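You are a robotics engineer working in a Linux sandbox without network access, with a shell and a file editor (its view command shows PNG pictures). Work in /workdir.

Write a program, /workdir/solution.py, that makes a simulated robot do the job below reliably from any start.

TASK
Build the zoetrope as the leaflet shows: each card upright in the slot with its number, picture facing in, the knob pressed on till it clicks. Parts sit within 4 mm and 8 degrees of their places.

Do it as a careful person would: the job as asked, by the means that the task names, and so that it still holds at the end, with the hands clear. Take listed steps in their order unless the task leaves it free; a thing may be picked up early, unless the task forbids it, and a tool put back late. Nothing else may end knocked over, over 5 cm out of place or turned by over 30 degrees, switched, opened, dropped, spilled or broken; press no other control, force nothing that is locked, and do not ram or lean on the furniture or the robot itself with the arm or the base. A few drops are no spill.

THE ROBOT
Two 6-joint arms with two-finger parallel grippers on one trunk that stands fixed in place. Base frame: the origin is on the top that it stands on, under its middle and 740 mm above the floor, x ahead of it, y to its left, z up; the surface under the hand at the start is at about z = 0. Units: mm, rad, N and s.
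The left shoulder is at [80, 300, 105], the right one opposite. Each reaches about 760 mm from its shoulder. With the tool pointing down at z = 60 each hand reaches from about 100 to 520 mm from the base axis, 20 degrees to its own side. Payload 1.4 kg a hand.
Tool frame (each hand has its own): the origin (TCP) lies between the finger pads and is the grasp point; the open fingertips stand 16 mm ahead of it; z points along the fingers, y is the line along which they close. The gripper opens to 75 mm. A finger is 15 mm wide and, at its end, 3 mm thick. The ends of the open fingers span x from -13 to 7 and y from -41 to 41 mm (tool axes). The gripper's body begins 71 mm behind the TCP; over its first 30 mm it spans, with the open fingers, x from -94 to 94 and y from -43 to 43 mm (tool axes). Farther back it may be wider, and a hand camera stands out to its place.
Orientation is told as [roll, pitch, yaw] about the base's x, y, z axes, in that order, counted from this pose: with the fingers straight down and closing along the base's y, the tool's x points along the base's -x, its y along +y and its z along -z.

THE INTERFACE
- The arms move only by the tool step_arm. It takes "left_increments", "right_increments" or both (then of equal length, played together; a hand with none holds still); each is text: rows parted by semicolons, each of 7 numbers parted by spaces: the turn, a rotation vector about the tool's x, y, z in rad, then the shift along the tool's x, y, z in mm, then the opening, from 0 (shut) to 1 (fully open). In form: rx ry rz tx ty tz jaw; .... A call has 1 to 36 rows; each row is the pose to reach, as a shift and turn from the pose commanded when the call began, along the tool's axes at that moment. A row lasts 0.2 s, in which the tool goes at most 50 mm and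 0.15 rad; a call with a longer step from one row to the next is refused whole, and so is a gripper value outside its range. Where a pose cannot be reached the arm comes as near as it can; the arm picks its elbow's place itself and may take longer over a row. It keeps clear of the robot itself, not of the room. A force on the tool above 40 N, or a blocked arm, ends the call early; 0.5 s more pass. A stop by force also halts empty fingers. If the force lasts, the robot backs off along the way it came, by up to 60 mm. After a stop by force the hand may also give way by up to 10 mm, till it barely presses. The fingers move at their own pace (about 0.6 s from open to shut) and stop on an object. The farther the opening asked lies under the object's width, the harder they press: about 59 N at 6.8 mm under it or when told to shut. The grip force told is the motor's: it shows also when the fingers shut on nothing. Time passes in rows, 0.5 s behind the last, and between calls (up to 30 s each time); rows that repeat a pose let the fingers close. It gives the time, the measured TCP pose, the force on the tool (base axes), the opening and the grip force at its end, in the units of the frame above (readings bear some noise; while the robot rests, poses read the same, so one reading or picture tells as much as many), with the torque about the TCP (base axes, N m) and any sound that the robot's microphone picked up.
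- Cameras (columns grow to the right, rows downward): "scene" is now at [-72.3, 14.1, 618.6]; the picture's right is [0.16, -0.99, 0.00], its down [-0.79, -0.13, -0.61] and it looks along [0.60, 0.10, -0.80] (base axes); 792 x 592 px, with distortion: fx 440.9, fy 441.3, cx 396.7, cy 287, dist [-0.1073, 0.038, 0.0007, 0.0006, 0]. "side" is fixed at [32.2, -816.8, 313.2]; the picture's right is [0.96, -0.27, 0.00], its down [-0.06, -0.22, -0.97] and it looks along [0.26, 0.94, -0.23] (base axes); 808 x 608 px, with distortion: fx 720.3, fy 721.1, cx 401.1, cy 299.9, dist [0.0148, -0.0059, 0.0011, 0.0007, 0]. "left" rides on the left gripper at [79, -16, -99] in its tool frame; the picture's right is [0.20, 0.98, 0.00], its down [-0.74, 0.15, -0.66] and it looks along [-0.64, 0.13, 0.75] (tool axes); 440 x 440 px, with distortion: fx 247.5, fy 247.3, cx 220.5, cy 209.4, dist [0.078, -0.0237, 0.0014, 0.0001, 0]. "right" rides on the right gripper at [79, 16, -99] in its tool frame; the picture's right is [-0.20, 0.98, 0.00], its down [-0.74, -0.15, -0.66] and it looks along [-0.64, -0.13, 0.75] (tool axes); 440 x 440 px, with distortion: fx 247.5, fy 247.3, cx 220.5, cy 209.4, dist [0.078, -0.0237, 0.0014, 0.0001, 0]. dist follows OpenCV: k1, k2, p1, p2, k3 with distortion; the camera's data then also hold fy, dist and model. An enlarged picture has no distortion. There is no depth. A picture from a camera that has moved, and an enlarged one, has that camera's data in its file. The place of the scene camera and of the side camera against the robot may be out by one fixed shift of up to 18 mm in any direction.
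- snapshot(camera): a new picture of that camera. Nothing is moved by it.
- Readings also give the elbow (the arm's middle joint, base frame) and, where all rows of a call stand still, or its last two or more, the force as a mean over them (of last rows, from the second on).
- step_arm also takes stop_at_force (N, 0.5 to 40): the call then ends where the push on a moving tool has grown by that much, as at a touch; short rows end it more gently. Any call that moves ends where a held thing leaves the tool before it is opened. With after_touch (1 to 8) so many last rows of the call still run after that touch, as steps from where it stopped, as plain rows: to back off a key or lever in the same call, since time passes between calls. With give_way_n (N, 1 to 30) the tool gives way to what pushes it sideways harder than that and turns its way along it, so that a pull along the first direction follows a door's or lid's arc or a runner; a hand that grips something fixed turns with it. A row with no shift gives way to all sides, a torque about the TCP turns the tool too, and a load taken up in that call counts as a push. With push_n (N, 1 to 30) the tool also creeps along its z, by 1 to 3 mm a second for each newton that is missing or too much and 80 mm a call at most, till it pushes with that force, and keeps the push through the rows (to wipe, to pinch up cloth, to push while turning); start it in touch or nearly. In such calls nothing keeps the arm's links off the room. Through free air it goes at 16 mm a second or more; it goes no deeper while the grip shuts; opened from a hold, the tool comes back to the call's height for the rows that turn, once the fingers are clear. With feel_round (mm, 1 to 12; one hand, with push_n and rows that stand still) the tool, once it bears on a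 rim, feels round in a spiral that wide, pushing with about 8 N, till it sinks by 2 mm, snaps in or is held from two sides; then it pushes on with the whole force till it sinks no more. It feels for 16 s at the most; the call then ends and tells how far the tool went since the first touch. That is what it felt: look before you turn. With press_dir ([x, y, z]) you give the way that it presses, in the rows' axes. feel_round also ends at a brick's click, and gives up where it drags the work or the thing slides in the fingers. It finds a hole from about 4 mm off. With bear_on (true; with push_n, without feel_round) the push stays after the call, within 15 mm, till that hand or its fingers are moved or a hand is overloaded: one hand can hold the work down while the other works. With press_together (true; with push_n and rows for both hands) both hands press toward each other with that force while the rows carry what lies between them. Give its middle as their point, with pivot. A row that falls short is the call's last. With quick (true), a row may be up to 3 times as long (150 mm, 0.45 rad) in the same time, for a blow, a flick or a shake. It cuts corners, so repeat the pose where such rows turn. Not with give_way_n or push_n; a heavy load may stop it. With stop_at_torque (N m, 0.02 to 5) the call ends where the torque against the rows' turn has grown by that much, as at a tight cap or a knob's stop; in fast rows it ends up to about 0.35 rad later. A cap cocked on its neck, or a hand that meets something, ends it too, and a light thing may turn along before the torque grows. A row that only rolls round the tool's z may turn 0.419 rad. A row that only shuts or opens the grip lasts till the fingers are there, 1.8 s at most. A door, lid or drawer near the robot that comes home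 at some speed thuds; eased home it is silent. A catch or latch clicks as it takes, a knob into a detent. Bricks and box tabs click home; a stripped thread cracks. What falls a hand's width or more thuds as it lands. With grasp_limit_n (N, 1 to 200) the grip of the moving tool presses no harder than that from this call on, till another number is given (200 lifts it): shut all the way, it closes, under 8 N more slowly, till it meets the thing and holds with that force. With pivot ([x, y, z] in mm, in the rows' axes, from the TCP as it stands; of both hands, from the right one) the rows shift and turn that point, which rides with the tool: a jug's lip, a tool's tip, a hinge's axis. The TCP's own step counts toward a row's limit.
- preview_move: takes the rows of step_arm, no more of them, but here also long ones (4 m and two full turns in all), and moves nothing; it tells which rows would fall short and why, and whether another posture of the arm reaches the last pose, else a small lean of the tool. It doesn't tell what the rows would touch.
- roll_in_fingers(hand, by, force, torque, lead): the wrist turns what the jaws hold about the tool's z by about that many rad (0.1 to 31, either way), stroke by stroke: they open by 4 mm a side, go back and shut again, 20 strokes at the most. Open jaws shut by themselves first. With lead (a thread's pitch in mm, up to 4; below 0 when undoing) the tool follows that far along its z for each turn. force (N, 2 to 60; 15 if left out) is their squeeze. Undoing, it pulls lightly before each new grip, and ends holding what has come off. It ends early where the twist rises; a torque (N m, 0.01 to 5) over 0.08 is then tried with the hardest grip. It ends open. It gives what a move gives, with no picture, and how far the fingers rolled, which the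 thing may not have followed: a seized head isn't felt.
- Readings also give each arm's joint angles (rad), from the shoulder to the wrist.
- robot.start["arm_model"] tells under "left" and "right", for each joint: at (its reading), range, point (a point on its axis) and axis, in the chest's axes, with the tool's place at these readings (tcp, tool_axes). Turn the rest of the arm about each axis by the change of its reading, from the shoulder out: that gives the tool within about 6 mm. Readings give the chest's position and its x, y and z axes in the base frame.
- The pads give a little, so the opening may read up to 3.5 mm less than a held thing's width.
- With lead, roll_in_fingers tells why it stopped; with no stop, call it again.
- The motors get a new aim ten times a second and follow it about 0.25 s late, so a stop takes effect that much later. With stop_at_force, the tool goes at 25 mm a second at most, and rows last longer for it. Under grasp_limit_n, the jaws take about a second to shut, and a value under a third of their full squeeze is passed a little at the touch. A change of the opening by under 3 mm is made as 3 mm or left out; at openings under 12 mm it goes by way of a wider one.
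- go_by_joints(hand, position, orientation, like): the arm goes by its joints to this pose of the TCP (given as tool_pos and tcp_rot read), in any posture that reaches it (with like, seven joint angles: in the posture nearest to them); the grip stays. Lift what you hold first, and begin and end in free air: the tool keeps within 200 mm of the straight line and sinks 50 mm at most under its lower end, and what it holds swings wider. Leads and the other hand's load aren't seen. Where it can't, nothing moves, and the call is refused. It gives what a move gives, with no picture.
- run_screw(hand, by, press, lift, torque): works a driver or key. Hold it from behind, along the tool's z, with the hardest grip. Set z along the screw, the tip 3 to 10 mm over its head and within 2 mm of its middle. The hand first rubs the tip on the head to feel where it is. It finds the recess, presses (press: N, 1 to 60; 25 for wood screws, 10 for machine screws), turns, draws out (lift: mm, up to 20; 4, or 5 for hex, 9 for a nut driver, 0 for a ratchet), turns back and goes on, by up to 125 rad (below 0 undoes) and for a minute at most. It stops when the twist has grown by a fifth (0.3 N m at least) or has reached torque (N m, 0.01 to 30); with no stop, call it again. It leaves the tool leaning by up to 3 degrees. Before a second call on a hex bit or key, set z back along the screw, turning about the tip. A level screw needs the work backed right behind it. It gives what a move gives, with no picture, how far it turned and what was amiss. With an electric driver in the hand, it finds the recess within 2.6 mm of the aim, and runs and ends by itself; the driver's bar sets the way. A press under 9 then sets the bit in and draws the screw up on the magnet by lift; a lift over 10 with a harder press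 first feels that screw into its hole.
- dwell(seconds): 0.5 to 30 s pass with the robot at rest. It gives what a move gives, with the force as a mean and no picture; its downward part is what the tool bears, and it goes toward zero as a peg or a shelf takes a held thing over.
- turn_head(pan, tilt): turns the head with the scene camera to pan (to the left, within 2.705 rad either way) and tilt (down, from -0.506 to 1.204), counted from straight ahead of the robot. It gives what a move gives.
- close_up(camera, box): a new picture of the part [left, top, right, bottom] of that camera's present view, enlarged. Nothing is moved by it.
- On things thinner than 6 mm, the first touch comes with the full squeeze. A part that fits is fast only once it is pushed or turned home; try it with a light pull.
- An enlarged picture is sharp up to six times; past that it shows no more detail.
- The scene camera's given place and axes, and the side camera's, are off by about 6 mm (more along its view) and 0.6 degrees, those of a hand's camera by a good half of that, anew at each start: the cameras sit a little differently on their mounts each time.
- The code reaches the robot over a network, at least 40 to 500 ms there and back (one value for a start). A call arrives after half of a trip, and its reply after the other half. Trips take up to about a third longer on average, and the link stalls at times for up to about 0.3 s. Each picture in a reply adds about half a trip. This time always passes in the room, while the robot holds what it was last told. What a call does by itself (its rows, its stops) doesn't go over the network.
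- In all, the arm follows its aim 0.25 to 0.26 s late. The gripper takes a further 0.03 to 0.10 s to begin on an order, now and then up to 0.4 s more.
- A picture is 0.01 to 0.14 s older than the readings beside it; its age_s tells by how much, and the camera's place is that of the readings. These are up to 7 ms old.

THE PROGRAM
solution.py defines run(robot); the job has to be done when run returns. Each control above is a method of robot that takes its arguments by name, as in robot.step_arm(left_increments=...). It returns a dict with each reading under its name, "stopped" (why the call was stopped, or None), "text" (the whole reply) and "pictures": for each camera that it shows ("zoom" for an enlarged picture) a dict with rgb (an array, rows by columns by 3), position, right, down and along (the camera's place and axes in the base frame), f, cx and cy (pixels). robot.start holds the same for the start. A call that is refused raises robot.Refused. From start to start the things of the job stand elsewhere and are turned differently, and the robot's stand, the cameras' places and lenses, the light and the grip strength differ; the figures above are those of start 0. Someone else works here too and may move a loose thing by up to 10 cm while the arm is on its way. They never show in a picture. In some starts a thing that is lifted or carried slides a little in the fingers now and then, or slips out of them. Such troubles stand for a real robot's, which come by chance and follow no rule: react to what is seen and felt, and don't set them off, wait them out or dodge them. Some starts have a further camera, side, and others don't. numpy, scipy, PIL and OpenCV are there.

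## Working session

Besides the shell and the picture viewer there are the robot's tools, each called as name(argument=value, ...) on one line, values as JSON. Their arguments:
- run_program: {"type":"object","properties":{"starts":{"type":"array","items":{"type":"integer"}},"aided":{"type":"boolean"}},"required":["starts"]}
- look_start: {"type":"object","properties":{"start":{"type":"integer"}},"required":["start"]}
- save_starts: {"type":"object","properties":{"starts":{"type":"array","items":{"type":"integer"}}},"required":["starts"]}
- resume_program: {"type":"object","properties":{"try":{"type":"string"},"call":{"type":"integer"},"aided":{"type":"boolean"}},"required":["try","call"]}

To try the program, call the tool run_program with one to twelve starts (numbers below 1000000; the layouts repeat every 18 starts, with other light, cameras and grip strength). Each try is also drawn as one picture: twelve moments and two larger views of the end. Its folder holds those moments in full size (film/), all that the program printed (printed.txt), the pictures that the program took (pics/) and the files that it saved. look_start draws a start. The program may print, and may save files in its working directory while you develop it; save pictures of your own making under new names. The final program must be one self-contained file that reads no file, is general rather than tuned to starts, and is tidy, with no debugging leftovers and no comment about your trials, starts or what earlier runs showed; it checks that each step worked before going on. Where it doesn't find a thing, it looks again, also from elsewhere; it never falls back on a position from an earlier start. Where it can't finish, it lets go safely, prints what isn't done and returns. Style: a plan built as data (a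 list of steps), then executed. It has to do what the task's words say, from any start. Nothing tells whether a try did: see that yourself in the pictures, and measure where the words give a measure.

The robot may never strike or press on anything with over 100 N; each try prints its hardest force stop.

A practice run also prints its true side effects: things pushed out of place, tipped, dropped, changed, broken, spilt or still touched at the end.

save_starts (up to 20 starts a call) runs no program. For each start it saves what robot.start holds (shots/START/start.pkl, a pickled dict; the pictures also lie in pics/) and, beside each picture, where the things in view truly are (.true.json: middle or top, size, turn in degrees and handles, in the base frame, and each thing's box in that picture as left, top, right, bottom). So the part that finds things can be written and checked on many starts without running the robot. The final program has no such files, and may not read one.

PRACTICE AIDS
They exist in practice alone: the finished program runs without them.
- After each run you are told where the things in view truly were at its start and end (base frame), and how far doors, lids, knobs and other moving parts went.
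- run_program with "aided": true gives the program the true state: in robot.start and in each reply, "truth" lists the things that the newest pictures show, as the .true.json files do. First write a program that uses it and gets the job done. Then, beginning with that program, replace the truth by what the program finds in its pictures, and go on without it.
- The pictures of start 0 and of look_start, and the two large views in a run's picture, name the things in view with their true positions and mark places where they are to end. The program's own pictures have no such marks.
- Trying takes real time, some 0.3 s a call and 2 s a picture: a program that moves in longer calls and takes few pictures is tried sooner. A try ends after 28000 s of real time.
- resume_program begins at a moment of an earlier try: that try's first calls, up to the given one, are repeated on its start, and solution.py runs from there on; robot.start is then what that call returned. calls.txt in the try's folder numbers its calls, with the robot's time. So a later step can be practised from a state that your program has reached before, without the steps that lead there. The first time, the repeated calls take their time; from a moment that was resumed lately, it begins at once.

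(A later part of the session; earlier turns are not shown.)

```bash
cd /workdir && cat src/f_rig.py src/g_eyes.py
```

```text
# ---------------------------------------------------------------- moving

NOTHING = np.zeros((0, 3))
PARKED = {side: frame(tool_axes(1.35 * s, 0.6), (120, 560 * s, 260)) for side, s in SIDES.items()}
# The fixed parts of the robot as rods (end, end, radius): the mast, its foot, and each arm's plate and base.
TRUNK = [((36, 0, 0), (-154, 0, 450), 40), ((-2, 0, 0), (-2, 0, 15), 56),
         *(((60, 225 * s, 27), (60, 375 * s, 27), 42) for s in (-1, 1)), *(((60, 300 * s, 20), (60, 300 * s, 100), 55) for s in (-1, 1))]


class Trouble(Exception):
    """Something did not go as it should."""


def joint_margin(q):
    return -1.0 if q is None else float(min((q - Q_LOW).min(), (Q_HIGH - q).min()))


def stride(A, B):
    """The length of a move in mm, a turn counting by its arc at 330 mm."""
    step = inv(A) @ B
    return max(norm(step[:3, 3]), 330 * norm(rotvec(step[:3, :3])))


def paced(side, path, pace):
    """A joint path cut into rows of at most `pace` mm, with a gentle start and end."""
    poses = [forward(side, q) for q in path]
    way = np.cumsum([0] + [stride(A, B) / pace + 1e-6 for A, B in zip(poses, poses[1:])])
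    speeds = np.ones(math.ceil(way[-1]) + 1)
    speeds[[0, -1]] = 0.5
    return np.array([np.interp(np.cumsum(speeds) / speeds.sum() * way[-1], way, joint) for joint in np.transpose(path)]).T


def drawn_back(side, q, level, back):
    """A posture like q, with the hand at least at a height and nearer to the shoulder."""
    T = forward(side, q)
    T = raised(T, max(0, level - T[2, 3]))
    for pull in range(back, 400, 30):
        new = inverse(side, frame(None, -pull * rot(EZ * q[0])[:, 0]) @ T)
        if new is not None:
            return np.clip(new, Q_LOW + 0.03, Q_HIGH - 0.03)
    return q


def points_of(bodies):
    return np.vstack([NOTHING] + [apply(T, shape.cloud) for T, shape in bodies])


def gap(bodies, cloud, least=40.0):
    for T, shape in bodies:
        X = cloud - apply(T, shape.middle)
        X = apply(inv(T), cloud[dots(X, X) < (shape.radius + max(least, 0)) ** 2])
        if len(X):
            least = min(least, *(solid.distance(X).min() for solid in shape.solids))
    return least


class Arm:
    """One arm's last orders and readings, and what its joints lag by."""

    def __init__(self, side):
        self.side, self.camera, self.held = side, camera_shape(side), None
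        self.aim, self.in_step, self.jaw, self.width = None, False, FULL_OPENING, FULL_OPENING
        self.sag, self.friction = np.zeros(6), np.array([1.5, 3.5, 3.5, 9, 7, 8]) / 1000

    def row(self, T):
        step = inv(self.aim) @ T
        return " ".join(f"{v:.5f}" for v in (*rotvec(step[:3, :3]), *step[:3, 3], self.jaw / FULL_OPENING))


class Rig:
    """The robot's arms and cameras, tied to the belief."""

    def __init__(self, robot):
        self.robot, self.belief, self.lenses, self.heard = robot, Belief(), {}, ""
        self.arms = {side: Arm(side) for side in SIDES}
        self.at = self.belief.at
        for camera in CAMERAS:
            picture = robot.start["pictures"].get(camera) or robot.snapshot(camera=camera)["pictures"][camera]
            self.lenses[camera] = (*lens_of(picture), np.array(picture["rgb"].shape[1::-1]))
            if camera in SIDES:
                pose = pose_of(camera, robot.start)
                self.belief.put_arm(camera, inverse(camera, pose), inv(pose) @ camera_frame(picture))
                self.arms[camera].aim = pose
            else:
                self.belief.put("mast", None, frame(), doubt_of(0, 9))
                self.belief.put("head", "mast", camera_frame(picture))
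                self.belief.put("scene camera", "head", frame(), doubt_of(0.012, (5, 5, 8)))
        self.read(robot.start)

    def read(self, reply):
        self.reply = reply
        self.heard += str(reply.get("heard", ""))
        for side, arm in self.arms.items():
            q = inverse(side, pose_of(side, reply))
            self.belief.moved(side, joints_of(side, reply) if q is None else q)
            arm.width = reply[side + "_width"]

    def holder(self, name):
        return next((side for side, arm in self.arms.items() if arm.held == name), None)

    def empty_hands(self):
        return [side for side, arm in self.arms.items() if not arm.held]

    # Room

    def arm_bodies(self, side, q=None, width=None):
        """Hand, camera, wrist, forearm, upper arm and base, as (frame, shape)."""
        belief, arm = self.belief, self.arms[side]
        *points, T = links(side, (belief.joints[side] if q is None else q) + belief.offsets[side])
        foot = belief.place[side + " foot"] @ frame(None, -FOOT[side])
        hand = foot @ T @ belief.place[side + " wrist"] @ belief.place[side]
        limbs = [(foot @ pointing(a, b), shape) for a, b, shape in zip(points, points[1:], LINKS)]
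        fingers = hand_shape(round(arm.width if width is None else width, 1))
        return [(hand, fingers), (hand, arm.camera), *limbs[::-1], (frame(None, FOOT[side] * (1, 1, 0)), ARM_BASE)]

    def things(self, but=()):
        return [(self.at(name), shape) for name, shape in self.belief.shape.items() if name not in but]

    def obstacles(self, but=()):
        return points_of(self.things(but))

    def floor(self, X, margin=0.0):
        if "board" not in self.belief.shape:
            return np.zeros(np.shape(X)[:-1])
        board = self.at("board")
        over = (np.abs(apply(inv(board), X)[..., :2]) < BOARD_HALF + margin).all(-1)
        return board[2, 3] - BOARD_THICK * ~over

    def headroom(self, bodies, margin=1.5):
        X = points_of(bodies)
        return float((X[:, 2] - self.floor(X, margin)).min())

    def own_room(self, side, q, width, shift=0.0):
        """How much nearer the robot would let a hand come to its own body."""
        shoulder, elbow, wrist, cross, T = links(side, q)
        balls = hand_balls(side, round(width))
        X = np.vstack([apply(T, balls[:, :3]), cross, np.linspace(wrist, elbow, 8)[:3]])[:, None] + shift
        starts, ends, radii = map(np.array, zip(*TRUNK, (shoulder, elbow, 46)))
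        along = np.clip(dots(X - starts, ends - starts) / dots(ends - starts, ends - starts), 0, 1)[..., None]
        apart = (np.linalg.norm(X - starts - along * (ends - starts), axis=-1) - radii).min(1)
        return float((apart - (*balls[:, 3], 51, 43, 36, 36)).min()) - 4

    def room(self, side, q, cloud, width, shy_of=NOTHING):
        """The clearance of an arm and its load in a posture; it keeps twice as far from the points that it is shy of."""
        bodies, held = self.arm_bodies(side, q, width)[:4], self.arms[side].held
        if held:
            bodies.append((bodies[0][0] @ self.belief.place[held], self.belief.shape[held]))
        return min(gap(bodies, cloud), gap(bodies, shy_of, 80) / 2, self.headroom(bodies), 2 * self.own_room(side, q, width))

    # Moving

    def take_aim(self, side, rise=0.0):
        """Orders a pose outright, since rows count from the last order, which is unknown at first and after a stop."""
        q = self.belief.joints[side]
        T = forward(side, drawn_back(side, q, forward(side, q)[2, 3] + rise, 0))
        angles = Rotation.from_matrix(T[:3, :3] @ DOWN).as_euler("xyz")
        self.read(self.robot.go_by_joints(hand=side, position=T[:3, 3].tolist(), orientation=angles.tolist()))
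        self.arms[side].aim, self.arms[side].in_step = T, True

    def ease_off(self, side):
        """Takes a hand a little away from the robot's body, if it is as near to it as it may come."""
        arm, q = self.arms[side], self.belief.joints[side]
        if self.own_room(side, q, arm.width) < 5:
            shift = max(circle(8, 6), key=lambda shift: self.own_room(side, q, arm.width, shift))
            self.send(side, [frame(None, shift) @ arm.aim] * 2)

    def drive(self, side, path, pace=34.0, jaw=None, free=True, rest=None, press=0.0, start=None):
        """Follows a joint path, making up for the joints' friction, lateness and load; at its end it may press down (N)."""
        arm, way, poses = self.arms[side], np.zeros(6), []
        arm.jaw = arm.jaw if jaw is None or arm.held else jaw
        start = self.belief.joints[side] if start is None else start
        rows = paced(side, [start, *path], pace)
        rest = (3 if pace > 10 else 1) if rest is None else rest
        rows = np.vstack([start, rows] + [rows[-1]] * (rest + 1))
        weight = PARTS[arm.held].weight if arm.held else 0.0
        for before, q, after in zip(rows, rows[1:], rows[2:]):
            way = np.clip(way + (q - before) / 0.0008, -1, 1)
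            load = give(side, q, PAD, EZ * (weight - press * (q == before).all()))
            aim = q + arm.sag + arm.friction * way + LATENESS * (after - before) / 2 + load
            poses.append(forward(side, np.clip(aim, Q_LOW, Q_HIGH)))
        self.send(side, poses)
        if free and self.reply[side + "_ft_force"][2] < 6:
            miss = np.clip(rows[-1] - self.belief.joints[side], -0.008, 0.008) * (np.abs(way) == 1)
            arm.sag += 0.3 * miss
            arm.friction = np.clip(arm.friction + 0.12 * miss * way, 0, 0.03)

    def send(self, side, poses, **options):
        arm, rows = self.arms[side], []
        for A, B in zip([arm.aim, *poses], poses):
            n = math.ceil(stride(A, B) / 48 + 1e-6)
            rows += [blend(A, B, (k + 1) / n) for k in range(n)]
        while rows:
            call, rows = rows[:36], rows[36:]
            self.read(self.robot.step_arm(**{side + "_increments": "; ".join(map(arm.row, call))}, **options))
            arm.aim = call[-1]
            if self.reply["stopped"] or "out of reach" in self.reply["text"]:
                arm.aim, arm.in_step = pose_of(side, self.reply), False
                raise Trouble(f"the {side} arm stopped: {self.reply['stopped'] or 'out of reach'}")

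    def grip(self, side, jaw, **options):
        arm = self.arms[side]
        arm.jaw = jaw
        self.send(side, [arm.aim] * 2, **options)

    def line(self, side, *goals, **options):
        """Takes the hand along straight lines through true poses."""
        poses, path = (self.at(side), *goals), []
        for A, B in zip(poses, poses[1:]):
            n = math.ceil(stride(A, B) / 8 + 0.01)
            path += [self.belief.joints_for(side, blend(A, B, (k + 1) / n)) for k in range(n)]
        if min(map(joint_margin, path)) < -0.05:
            raise Trouble(f"the {side} arm can't reach")
        self.drive(side, path, **options)

    def route(self, side, goal, jaw):
        """The shortest of some joint paths, rising ever higher, that keeps clear of everything."""
        start, arm = self.belief.joints[side], self.arms[side]
        about = (self.obstacles([arm.held]), arm.width if jaw is None or arm.held else jaw, points_of(self.arm_bodies(other(side))))
        ends = [(forward(side, q)[:3, 3], self.room(side, q, *about)) for q in (start, goal)]

        def clear(q, margin):
            p = forward(side, q)[:3, 3]
            return self.room(side, q, *about) > min(margin, *(room - 3 + margin * math.dist(p, end) / 200 for end, room in ends))

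        top = max(end[2] for end, _ in ends)
        detours = sorted(product((0, 40, 90, 150, 220), (0, 70, 150)), key=sum)
        for margin, (rise, back) in product((25, 12), [(-1000, 0), *detours, *product((-60, -130), (0, -60))]):
            stops = [start, drawn_back(side, start, top + rise, back), drawn_back(side, goal, top + rise, back), goal]
            path = [q for a, b in zip(stops, stops[1:]) for q in np.linspace(a, b, math.ceil(norm(b - a) / 0.05) + 1)[1:]]
            if all(clear(q, margin) for q in path[2::4] + path):
                return path + [goal]
        return None

    def travel(self, side, T, jaw=None, **options):
        goal = self.belief.joints_for(side, T)
        if joint_margin(goal) < -0.1:
            raise Trouble(f"the {side} arm can't reach")
        goal = np.clip(goal, Q_LOW + 0.02, Q_HIGH - 0.02)
        path = self.route(side, goal, jaw)
        if not path and T is not PARKED[side]:
            self.park(other(side))
            path = self.route(side, goal, jaw)
        if not path:
            raise Trouble(f"the {side} arm has no clear way")
        self.drive(side, path, jaw=jaw, **options)

    def park(self, side, **options):
        if stride(PARKED[side], self.at(side)) > 40:
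            self.travel(side, PARKED[side], **options)


# ---------------------------------------------------------------- keeping known things in sight

class Eyes(Rig):
    """Takes pictures and corrects the belief by the outlines that they show."""

    def picture(self, camera, X=None, margin=0.0):
        """A new view, enlarged to hold the points X with a margin (mm) where that pays."""
        K, dist, size = self.lenses[camera]
        if X is not None:
            Y = apply(inv(self.at(camera + " camera")), X)
            depth = np.maximum(Y[:, 2:], 30)
            xy = np.clip(np.vstack([(Y[:, :2] + s * margin) / depth for s in (-1, 1)]), -1.1, 1.1)
            uv = cv2.projectPoints(np.insert(xy, 2, 1, axis=1), np.zeros(3), np.zeros(3), K, dist)[0][:, 0].clip(0, size)
            half = size * max(1 / 6, (np.ptp(uv, axis=0) / size).max()) / 2
            if half[0] < 0.45 * size[0]:
                middle = np.clip((uv.min(0) + uv.max(0)) / 2, half, size - half)
                box = [int(v) for v in (*(middle - half), *(middle + half))]
                return View(self.robot.close_up(camera=camera, box=box)["pictures"]["zoom"], camera)
        return View(self.robot.snapshot(camera=camera)["pictures"][camera], camera)

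    def screens(self, camera, name=None):
        """All that may hide a thing from a camera, or be mirrored in a glossy card, as (frame in the camera's, shape, margin)."""
        mirrored = (HOLDER, PARTS["disc"].shape) if name in CARDS and name in self.belief.shape and tilt(self.at(name)) < 0.6 else ()
        screens = [(T, body, 6.0 if body in mirrored else 1.0) for T, body in self.things((name, "board"))]
        for side in SIDES:
            hand, *rest = self.arm_bodies(side)
            screens += [(*hand, 1.0 if side in (camera, self.belief.parent.get(name)) else 4.0)] * (name != side)
            screens += [(*body, 4.0) for body in rest[2 * (side == camera):]]
        eye = inv(self.at(camera + " camera"))
        return [(eye @ T, body, grow) for T, body, grow in screens]

    def visibility(self, camera, name, shape):
        """A function that tells which points of a thing, at a pose in the camera's frame, nothing else hides."""
        screens = self.screens(camera, name)
        middles = np.array([apply(T, body.middle) for T, body, _ in screens])
        radii = np.array([body.radius + grow + shape.radius for _, body, grow in screens])

        def visible(M, P):
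            aim, seen = apply(M, shape.middle), np.ones(len(P), bool)
            apart = np.linalg.norm(middles - np.clip(middles @ aim / (aim @ aim), 0, 1)[:, None] * aim, axis=1)
            for T, body, grow in (screens[k] for k in np.flatnonzero(apart < radii)):
                X, eye = apply(inv(T) @ M, P), inv(T)[:3, 3]
                for solid in body.solids:
                    seen &= ~solid.hides(X, eye, grow)
            return seen
        return visible

    def in_view(self, view, name):
        """The share of a thing that a view should show."""
        M, shape = self.belief.between(view.camera + " camera", name)[0], self.belief.shape[name]
        return (view.shows(view.pixels(apply(M, shape.cloud))) & self.visibility(view.camera, name, shape)(M, shape.cloud)).mean()

    def facing(self, camera, name):
        """How squarely a camera sees a card's front or back, 0 to 1."""
        return abs(unit(self.belief.between(name, camera + " camera")[0][:3, 3] - PARTS[name].shape.middle)[0])

    def match(self, view, name, shape, guesses=(np.eye(4),), slack=0):
        """The best match of a thing's outline from some guessed moves of it, with that guess and the match's noise."""
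        M, J = self.belief.between(view.camera + " camera", name)
        visible, options = self.visibility(view.camera, name, shape), []

        def outline(pose):
            edges = shape.outline(inv(pose)[:3, 3])
            seen = visible(pose, edges[0])
            return [column[seen] for column in edges]

        for guess in guesses:
            eye, size = inv(M @ guess)[:3, 3], min(shape.radius, 80)
            far, A, rates = math.dist(eye, shape.middle), adjoint(pointing(shape.middle, eye)), adjoint(inv(guess)) @ J
            noise = A @ doubt_of(0.002 + 0.12 / size, (0.08 + far / 4000, 0.08 + far / 4000, 0.2 + 0.14 * far / size)) @ A.T
            found = match_outline(view, M @ guess, rates @ self.belief.P @ rates.T + noise + slack, outline)
            if found and found.count >= 16 and found.surprise < 40:
                options.append((found, guess, noise))
        return max(options, key=lambda option: option[0].merit, default=(None, None, None))

    def adopt(self, view, name, found, guess, noise, slack=0):
        self.belief.shift(name, guess, slack)
        self.belief.learn(self.belief.between(view.camera + " camera", name)[1], found.information, found.pull, noise)

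    def slippage(self, name):
        """The doubt that a slide between the pads leaves about a held part."""
        A = adjoint(inv(self.belief.place[name]) @ frame(None, PAD))
        return A @ doubt_of((0.02, 0.07, 0.02), (4, 0.4, 4)) @ A.T

    def leeway(self, name):
        """How a part may have moved unnoticed: some guesses, and the doubt about each."""
        parent = self.belief.parent[name]
        if parent in SIDES:
            pads = inv(self.belief.place[name]) @ frame(None, PAD)
            return [pads @ frame(rot(EY * turn)) @ inv(pads) for turn in (0, -0.15, 0.15, -0.33, 0.33)], 1.5 * self.slippage(name)
        if parent == "stand":
            return [frame()], doubt_of((0.02, 0.02, 0.03), (0.5, 0.5, 8))
        if parent == "disc":
            return [frame(rot(EX * turn)) for turn in (0, -0.2, 0.2)], doubt_of(0.06, (1, 2, 5))
        return [frame()], doubt_of(0.05, (8, 8, 2))

    def sight(self, view, name, least=0.36, may_have_moved=True):
        """Corrects the belief by a thing's outline in a view. Gives how well that fits (0..1), and 0 if it isn't there."""
        shape = hand_shape(self.arms[name].width) if name in SIDES else self.belief.shape[name]
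        found, guess, noise = self.match(view, name, shape)
        slack, others, contrast = 0, [], 0.75 if shape.pattern else 1.0
        if found and shape.pattern:
            turn, fit = pattern_turn(view, found.M, shape.pattern, self.visibility(view.camera, name, shape))
            turn = wrap(turn, PARTS[name].period)
            if fit > 0.5 and abs(turn) > 0.025:
                others.append(([spun(turn + found.step[2])], doubt_of((0, 0, 0.03), 0), 0.0))
        telling = self.facing(view.camera, name) > 0.2 if name in CARDS else self.belief.parent[name] not in SIDES.keys() - {view.camera}
        fits = found and found.score > 0.7 * contrast and found.surprise < 14
        if name in PARTS and name != "stand" and may_have_moved and telling and not fits:
            others.append((*self.leeway(name), 0.1))
        for guesses, doubt, lead in others:
            second, *rest = self.match(view, name, shape, guesses, doubt)
            plain = second and second.count > (70 if name in CARDS else 40) and second.closure > 0.45
            if plain and second.merit - lead > max(0.4, found.merit if found else 0):
                found, (guess, noise), slack = second, rest, doubt
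        if not found or found.score < least * contrast:
            return 0.0
        self.adopt(view, name, found, guess, noise, slack)
        return found.score

    def view_of(self, camera, *names, frame_by=None):
        X = points_of((self.at(name), self.belief.shape[name]) for name in names) if frame_by is None else frame_by
        return self.picture(camera, X, 8 + 3 * max(self.belief.deviation(camera + " camera", name) for name in names))

    def look(self, camera, *names, frame_by=None):
        """Takes one picture of some things and gives the names of those that it shows."""
        view = self.view_of(camera, *names, frame_by=frame_by)
        return [name for name in names if self.sight(view, name)]

    def take_bearings(self, camera):
        """A wide view, in which the camera has checked its own place by known things."""
        view = self.picture(camera)
        marks = [name for name in ("ring", "disc", *CARDS) if camera in SIDES and name in self.belief.shape and not self.holder(name)]
        for name in ["stand", "board"] + [name for name in marks if self.in_view(view, name) > 0.6][:4]:
            if name in self.belief.shape:
                self.sight(view, name, 0.6)
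        return view
```

```bash
cd /workdir && cat src/g_find.py
```

```text
# ---------------------------------------------------------------- finding things

CELL = 2.5
TABLE = np.stack(np.meshgrid(np.arange(-20, 700, CELL), np.arange(-800, 800, CELL), 0.0, indexing="ij"), -1)[:, :, 0]


def likeness(tones, colour):
    low, high = np.transpose(colour)
    return np.clip(np.minimum(tones - low, high - tones) / 0.1 + 0.5, 0, 1).prod(-1)


def nearness(X, point):
    return 1 / (1 + dots(X - point, X - point) / 250 ** 2)


def mark_of(name):
    """The middle of a part's coloured patch."""
    return EZ * 14 if name in ("stand", *CARDS) else PARTS[name].shape.middle


def other_way_up(name):
    return frame(rot(EX * math.pi), EZ * PARTS[name].height)


def attitudes(name, fallen):
    """Groups of ways in which a part may lie, the likeliest group first, each with its doubt (rad)."""
    around = [rot(EZ * k * math.pi / 6) for k in range(12)]
    if name in CARDS:
        upright = around if fallen else [around[0], around[1], around[-1]], (0.01, 0.03, 0.2)
        flat = [rot(EY * s * math.pi / 2) for s in (-1, 1)]
        leaning = [rot(axis * angle) @ R for axis in (EX, EY) for angle in (-1.05, -0.5, 0.5, 1.05, math.pi / 2) for R in flat]
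        down = [([turn @ R for turn in around[:6] for R in group], doubt) for group, doubt in ((flat, (0.2, 0.1, 0.1)), (leaning, 0.2))]
        return [upright] + down * fallen
    if PARTS[name].patch > 50:
        return [([np.eye(3)], (0.003, 0.003, 0.02))] + [([np.eye(3)], (0.12, 0.12, 0.02))] * (name != "stand")
    aslant = [turn @ rot(EY * 0.5) for turn in around[::2]]
    lying = [turn @ rot(EY * (math.pi / 2 if PARTS[name].reversible else 1.25)) for turn in around]
    return [([np.eye(3)], 0.015), (aslant + lying + [rot(EX * math.pi)], (0.22, 0.22, 0.01))]


def read_card(view, M):
    """The name of the card whose outline is at M, by its number (None if that isn't plain), and its pose with top and front put right."""
    readings = [(0.7, None, M)]
    for pose in (M @ flip @ spun(turn) for flip in (frame(), other_way_up(CARDS[0])) for turn in (0, math.pi)):
        s = 1 if inv(pose)[0, 3] > 0 else -1
        y, z = np.meshgrid(np.arange(-14.5, 14.6, 0.33), np.arange(-9.3 - s, 9.4 + s, 0.33))
        X = np.stack([0 * y + 1.5 * s, s * y, z + card_number(1, s)[1]], -1)
        face = sample(view.blurred(0.8), view.pixels(apply(pose, X))).mean(-1)
        inks = (inked(card_number(n, s)[0], np.stack([y, z], -1)[4:-4, 4:-4]) for n in NUMBERS)
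        fits = [float(cv2.matchTemplate(s * face, ink, cv2.TM_CCOEFF_NORMED).max()) for ink in inks]
        if max(fits) > sorted(fits)[-2] + 0.04:
            readings.append((max(fits), CARDS[np.argmax(fits)], pose))
    return max(readings, key=lambda reading: reading[0])[1:]


@dataclass
class Find:
    score: float = 0.0
    name: str = None
    pose: np.ndarray = None
    view: View = None


class Finder(Eyes):
    """Finds things by their colour in a wide view, and then by their outline in an enlarged one."""

    def __init__(self, robot):
        super().__init__(robot)
        self.last_seen = {}

    def viewpoint(self, side, point, heading, dip, far):
        """The pose in which a hand's camera looks at a point through the gap between the fingers."""
        R = tool_axes(heading, math.pi / 2 - dip - 0.8)
        sight = unit((-math.sin(0.8), 0.115 * SIDES[side], math.cos(0.8)))
        return frame(R, point - R @ (far * sight + self.belief.place[side + " camera"][:3, 3]))

    def face(self, pan, dip=0.95):
        if math.dist((pan, dip), self.reply["head pan, tilt"]) > 0.2:
            self.read(self.robot.turn_head(pan=pan, tilt=dip))
            self.belief.place["head"] = camera_frame(self.robot.snapshot(camera="scene")["pictures"]["scene"])
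            self.belief.loosen("scene camera", doubt_of(0.012, 3))

    def chart(self, camera):
        """A wide view, its colours against the table's, and the mask of what nothing known covers."""
        view = self.take_bearings(camera)
        free = np.ones(view.rgb.shape[:2], np.uint8)
        flat = [PEG] + [PARTS[name].shape for name in ("disc", "ring") if self.last_seen.keys() - {"disc", "ring"}]
        for T, shape, _ in self.screens(camera):
            for Y in (apply(T, solid.corners) for solid in shape.solids):
                if Y[:, 2].max() > 20 and shape not in flat:
                    cv2.fillConvexPoly(free, cv2.convexHull(view.pixels(Y[Y[:, 2] > 20]).astype(np.int32)), 0)
        free = cv2.erode(free * (view.rgb.max(-1) > 0), np.ones((3, 3)))
        logs = np.log(view.blurred(0.8) + 4) @ np.array([[0, 1, 0], [1, -1, 1], [0, 0, -1]], np.float32)
        X = TABLE[8:-60:4, 140:-140:4]
        uv = view.pixels(apply(inv(self.at(camera + " camera")), X))
        tones = sample(logs, uv) - BOARD_TONE * (self.floor(X) > self.floor(TABLE[0, 0]))[..., None]
        bare = view.shows(uv) & (sample(free, uv) > 0)
        return view, logs - np.median(tones[bare] if bare.any() else logs.reshape(-1, 3), 0).astype(np.float32), free

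    def vantages(self):
        """Poses in which a hand's camera overlooks the table, each with how well it sees the table's points."""
        cloud, X = self.obstacles(), TABLE[::8, ::8]
        for side, heading, roll in product(SIDES, np.linspace(-1.2, 1.2, 7), (0, -1.7, 1.7)):
            K, _, size = self.lenses[side]
            for reach, lean in ((200, 0.2), (330, 0.5)):
                T = frame(tool_axes(heading, lean) @ rot(EZ * roll), FOOT[side] + rot(EZ * heading) @ (reach, 0, 80))
                q = self.belief.joints_for(side, T)
                if joint_margin(q) > 0.05 and self.room(side, q, cloud, FULL_OPENING) > 30:
                    Y = apply(inv(T @ self.belief.place[side + " camera"]), X)
                    uv = (Y @ K.T)[..., :2] / np.maximum(Y[..., 2:], 1e-3) / size
                    yield side, T, ((uv > 0.1) & (uv < (0.9, 0.4))).all(-1) / (1 + (dots(Y, Y) / 450 ** 2) ** 2)

    def charts(self, near):
        """Charts from ever other places: the head, the head with the arms aside, the hands, and the head turned."""
        yield self.chart("scene")
        for side in SIDES:
            self.park(side)
        self.face(bearing(near))
        view, _, free = chart = self.chart("scene")
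        yield chart
        X, vantages = TABLE[::8, ::8], list(self.vantages())
        uv = view.pixels(apply(inv(self.at("scene camera")), X))
        wanted = nearness(X, near) ** 2 * (1 - 0.85 * view.shows(uv) * sample(free, uv))
        for _ in range(7 if vantages else 0):
            side, T, seen = max(vantages, key=lambda vantage: (vantage[2] * wanted).sum())
            wanted *= 1 - 0.95 * seen
            with suppress(Trouble):
                self.travel(side, T, FULL_OPENING)
                yield self.chart(side)
        for side in SIDES:
            self.park(side)
            self.face(0.7 * SIDES[side])
            yield self.chart("scene")

    def expected(self, name):
        """Where to begin looking for a thing."""
        if "board" not in self.belief.shape:
            return EX * 350
        return self.last_seen.get(name, apply(self.at("board"), (0, -250, 0) if name in CARDS else (-100, 150, 0)))

    def spots(self, chart, name, count):
        """The places where a chart shows patches of a thing's colour and size, best first."""
        (view, tones, free), part = chart, PARTS[name]
        like = likeness(tones, part.colour)
        if name == "washer":
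            like *= np.clip(cv2.morphologyEx(tones[..., 0] - tones[..., 2], cv2.MORPH_TOPHAT, np.ones((19, 19))) / 0.2, 0, 1)
        if name in CARDS and name in self.last_seen:
            like = np.maximum(like, likeness(tones, BLACKISH))
        eye = self.at(view.camera + " camera")
        X = TABLE + EZ * (self.floor(TABLE[0, 0]) + 18)
        uv = view.pixels(apply(inv(eye), X))
        like = sample((like * free).astype(np.float32), uv) * view.shows(uv)
        inner, outer = (2 * round(width / CELL / 2) + 1 for width in (part.patch, part.patch + 50))
        within = cv2.blur(like, (inner, inner))
        about = (cv2.blur(like, (outer, outer)) * outer ** 2 - within * inner ** 2) / (outer ** 2 - inner ** 2)
        worth = cv2.GaussianBlur(within - 1.3 * about, (0, 0), inner / 6)
        worth *= 0.5 + 0.5 * nearness(X, self.expected(name))
        places = []
        while len(places) < count and worth.max() > 0.04:
            row, column = np.unravel_index(worth.argmax(), worth.shape)
            places.append(X[row, column])
            cv2.circle(worth, (int(column), int(row)), inner // 2 + 8, 0, -1)
        return places

    def ground(self, point, margin=0.0):
        """The height of what a fallen part would lie on."""
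        if self.belief.parent.get("disc") == "stand" and math.dist(point[:2], self.at("disc")[:2, 3]) < 74 + margin:
            return self.at("disc")[2, 3] + DISC_TOP
        return self.floor(point, margin)

    def lay(self, name, R, spot, eye):
        """The pose of a part that lies in a given attitude on the line of sight through a spot."""
        X = (PARTS[name].shape.cloud - mark_of(name)) @ R.T
        low = X[:, 2].min()
        for level in (self.ground(spot, 1000), self.floor(spot, 1000), self.floor(spot, -1000)):
            spot = eye + (spot - eye) * (level - low - eye[2]) / (spot - eye)[2]
            if self.ground(spot + X[X[:, 2] < low + 1].mean(0)) >= level:
                break
        return frame(R, spot - R @ mark_of(name))

    def examine(self, camera, spot, *names):
        """Tries to find a thing (or one of some cards) at a spot in an enlarged view."""
        name, belief, eye = names[0], self.belief, self.at(camera + " camera")
        part, fallen, shape = PARTS[name], name in self.last_seen, ANY_CARD if name in CARDS else PARTS[name].shape
        view = self.picture(camera, apply(self.lay(name, np.eye(3), spot, eye[:3, 3]), shape.cloud), 35 + 25 * fallen)
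        best, visible = Find(), self.visibility(camera, name, shape)
        for group, turn in attitudes(name, fallen):
            poses = [self.lay(name, R, spot, eye[:3, 3]) for R in group]
            belief.put("trial", camera + " camera", inv(eye) @ poses[0])
            doubt = doubt_of(turn, (4 + part.patch / 12 + 6 * (name in CARDS and fallen),) * 2 + (3 if len(group) < 4 else 6,))
            found, label, fit = self.match(view, "trial", shape, [inv(poses[0]) @ T for T in poses], doubt)[0], name, 1.0
            for _ in range(2 if shape.pattern else 0):
                if found:
                    angle, fit = pattern_turn(view, found.M, shape.pattern, visible)
                    belief.put("trial", camera + " camera", found.M @ spun(angle))
                    found = self.match(view, "trial", shape, slack=doubt_of(turn, 2))[0]
            if found and name in CARDS:
                label, found.M = read_card(view, found.M)
            if found and label in names and fit > 0.5 and found.count > 40 and min(found.merit, found.closure) > best.score + 0.05:
                best = Find(min(found.merit, found.closure), label, eye @ found.M, view)
            if best.score > 0.8 and not shape.pattern:
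                break
        return best

    def settle(self, find):
        """Enters a thing that was found into the belief."""
        name, T, view = find.name, find.pose, find.view
        shape, R, eye = PARTS[name].shape, T[:3, :3], self.at(view.camera + " camera")[:3, 3]
        askew = np.cross(R @ np.round(R[2] ** 5), EZ)
        level = np.abs(R[2]).max() > math.cos(0.06)
        laid = self.lay(name, rot(askew) @ R if level else R, apply(T, mark_of(name)), eye)
        middle = apply(laid, shape.middle)
        propped = name in self.last_seen and view.camera != "scene" and T[2, 3] > laid[2, 3] + 4
        sure = level and name != "washer" and not propped and self.ground(middle, 12) == self.floor(middle, -12)
        lean, A = 0.01 + 0.02 * (name in CARDS) if level else 2 / shape.radius, adjoint(frame(laid[:3, :3].T))
        doubt = A @ doubt_of((lean, lean, 0.05), (5, 5, 0.3 if sure else 5)) @ A.T
        self.belief.put(name, "board", inv(self.at("board")) @ (T if propped else laid), doubt, shape)
        self.sight(view, name)
        if middle[2] > self.ground(middle) > self.floor(middle):
            self.belief.attach(name, "disc")

    def search(self, name, charts):
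        for chart in charts:
            best = Find()
            for spot in self.spots(chart, name, 5):
                best = max(best, self.examine(chart[0].camera, spot, name), key=lambda find: find.score)
                if best.score > (0.45 if name in ("disc", *CARDS) else 0.72):
                    return best
            if best.score > 0.55:
                return best
        raise Trouble(f"the {name} is nowhere to be seen")

    def go_to_see(self, name):
        """Takes an empty hand to where its camera has a good view of a part. Gives that hand."""
        shape, pose, things = PARTS[name].shape, self.at(name), self.things((name, "board"))
        point, cloud = apply(pose, shape.middle), self.obstacles(["board"])

        def cost(side, T):
            eye = apply(T, self.belief.place[side + " camera"][:3, 3])
            hidden = [solid.hides(apply(inv(F) @ pose, shape.cloud), apply(inv(F), eye), 1.0) for F, body in things for solid in body.solids]
            facing = abs(unit(eye - point) @ pose[:3, 0]) if name in CARDS else 0.0
            return self.strain(side, T, FULL_OPENING, cloud) + 8 * np.any(hidden, 0).mean() - 6 * min(facing, 0.6)

        poses = [(side, self.viewpoint(side, point, bearing(point - FOOT[side]) + turn, dip, far))
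                 for side, turn, dip, far in product(self.empty_hands(), (-1.2, -0.6, 0, 0.6, 1.2), (0.7, 1.0, 1.3), (250, 310))]
        side, T = min(poses, key=lambda pose: cost(*pose))
        self.travel(side, T, FULL_OPENING)
        return side

    def look_closer(self, name):
        """Makes sure from close by of how a fallen part lies."""
        side, shape = self.go_to_see(name), self.belief.shape.pop(name)
        self.take_bearings(side)
        find = self.examine(side, apply(self.at(name), mark_of(name)), name)
        self.belief.shape[name] = shape
        if not self.sight(find.view or self.view_of(side, name), name, max(0.6, find.score - 0.08)) and find.score > 0.5:
            self.settle(find)
            self.look("scene", name)

    def find(self, name, *first):
        """Looks for a loose part afresh, in the charts given and then from elsewhere."""
        self.belief.shape.pop(name, None)
        self.settle(self.search(name, chain(first, self.charts(self.expected(name)))))
        if name in self.last_seen and tilt(self.at(name)) > 0.2 and not PARTS[name].shape.pattern:
            with suppress(Trouble):
                self.look_closer(name)
        self.last_seen.pop(name, None)
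        self.face(bearing(self.at("stand")[:3, 3]))

    def find_board(self):
        find, belief = self.search("stand", self.charts(self.expected("stand"))), self.belief
        T, view = find.pose, find.view
        belief.put("board", None, frame(None, (*T[:2, 3], BOARD_THICK)), doubt_of((0.002, 0.002, 0.06), (15, 15, 2)), BOARD)
        belief.put("stand", "board", frame(), doubt_of(0.002, (3, 3, 0.2)), PARTS["stand"].shape)
        self.sight(view, "stand")
        self.face(bearing(T[:3, 3]))
        if "board" not in self.look("scene", "stand", "board"):
            raise Trouble("the board's edges don't show")
        self.find_leaflet()
        for k, place in enumerate(PEG_PLACES):
            belief.put(f"peg {k}", "board", frame(None, place), shape=PEG)

    def find_leaflet(self):
        """Finds the leaflet behind the board by its print, so that the arms keep clear of it."""
        view = self.picture("scene")
        y, z = np.meshgrid(np.arange(-450, 451, 2.0), np.arange(20, 220, 2.0))
        uv = view.pixels(apply(self.belief.between("scene camera", "board")[0], np.stack([175 + 0.56 * z, y, z - 10], -1)))
        texture = (np.abs(np.diff(sample(view.blurred(0.8), uv)[..., 1], axis=0)) * view.shows(uv)[1:]).mean(0)
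        middle = y[0, np.convolve(texture, np.ones(200), "same").argmax()]
        self.belief.put("leaflet", "board", frame(None, EY * middle), shape=LEAFLET)

    def find_cards(self):
        """Finds the twelve cards and reads their numbers."""
        missing = list(CARDS)
        for name in CARDS:
            self.belief.shape.pop(name, None)
            self.belief.shape.pop("holder of " + name, None)
        for chart in self.charts(self.expected(CARDS[0])):
            for spot in self.spots(chart, missing[0], len(missing) + 4):
                find = self.examine(chart[0].camera, spot, *missing)
                if find.score > 0.5:
                    self.settle(find)
                    self.belief.put("holder of " + find.name, "board", self.belief.place[find.name], shape=HOLDER)
                    missing.remove(find.name)
                if not missing:
                    return
        raise Trouble(f"{', '.join(missing)} nowhere to be seen")
```

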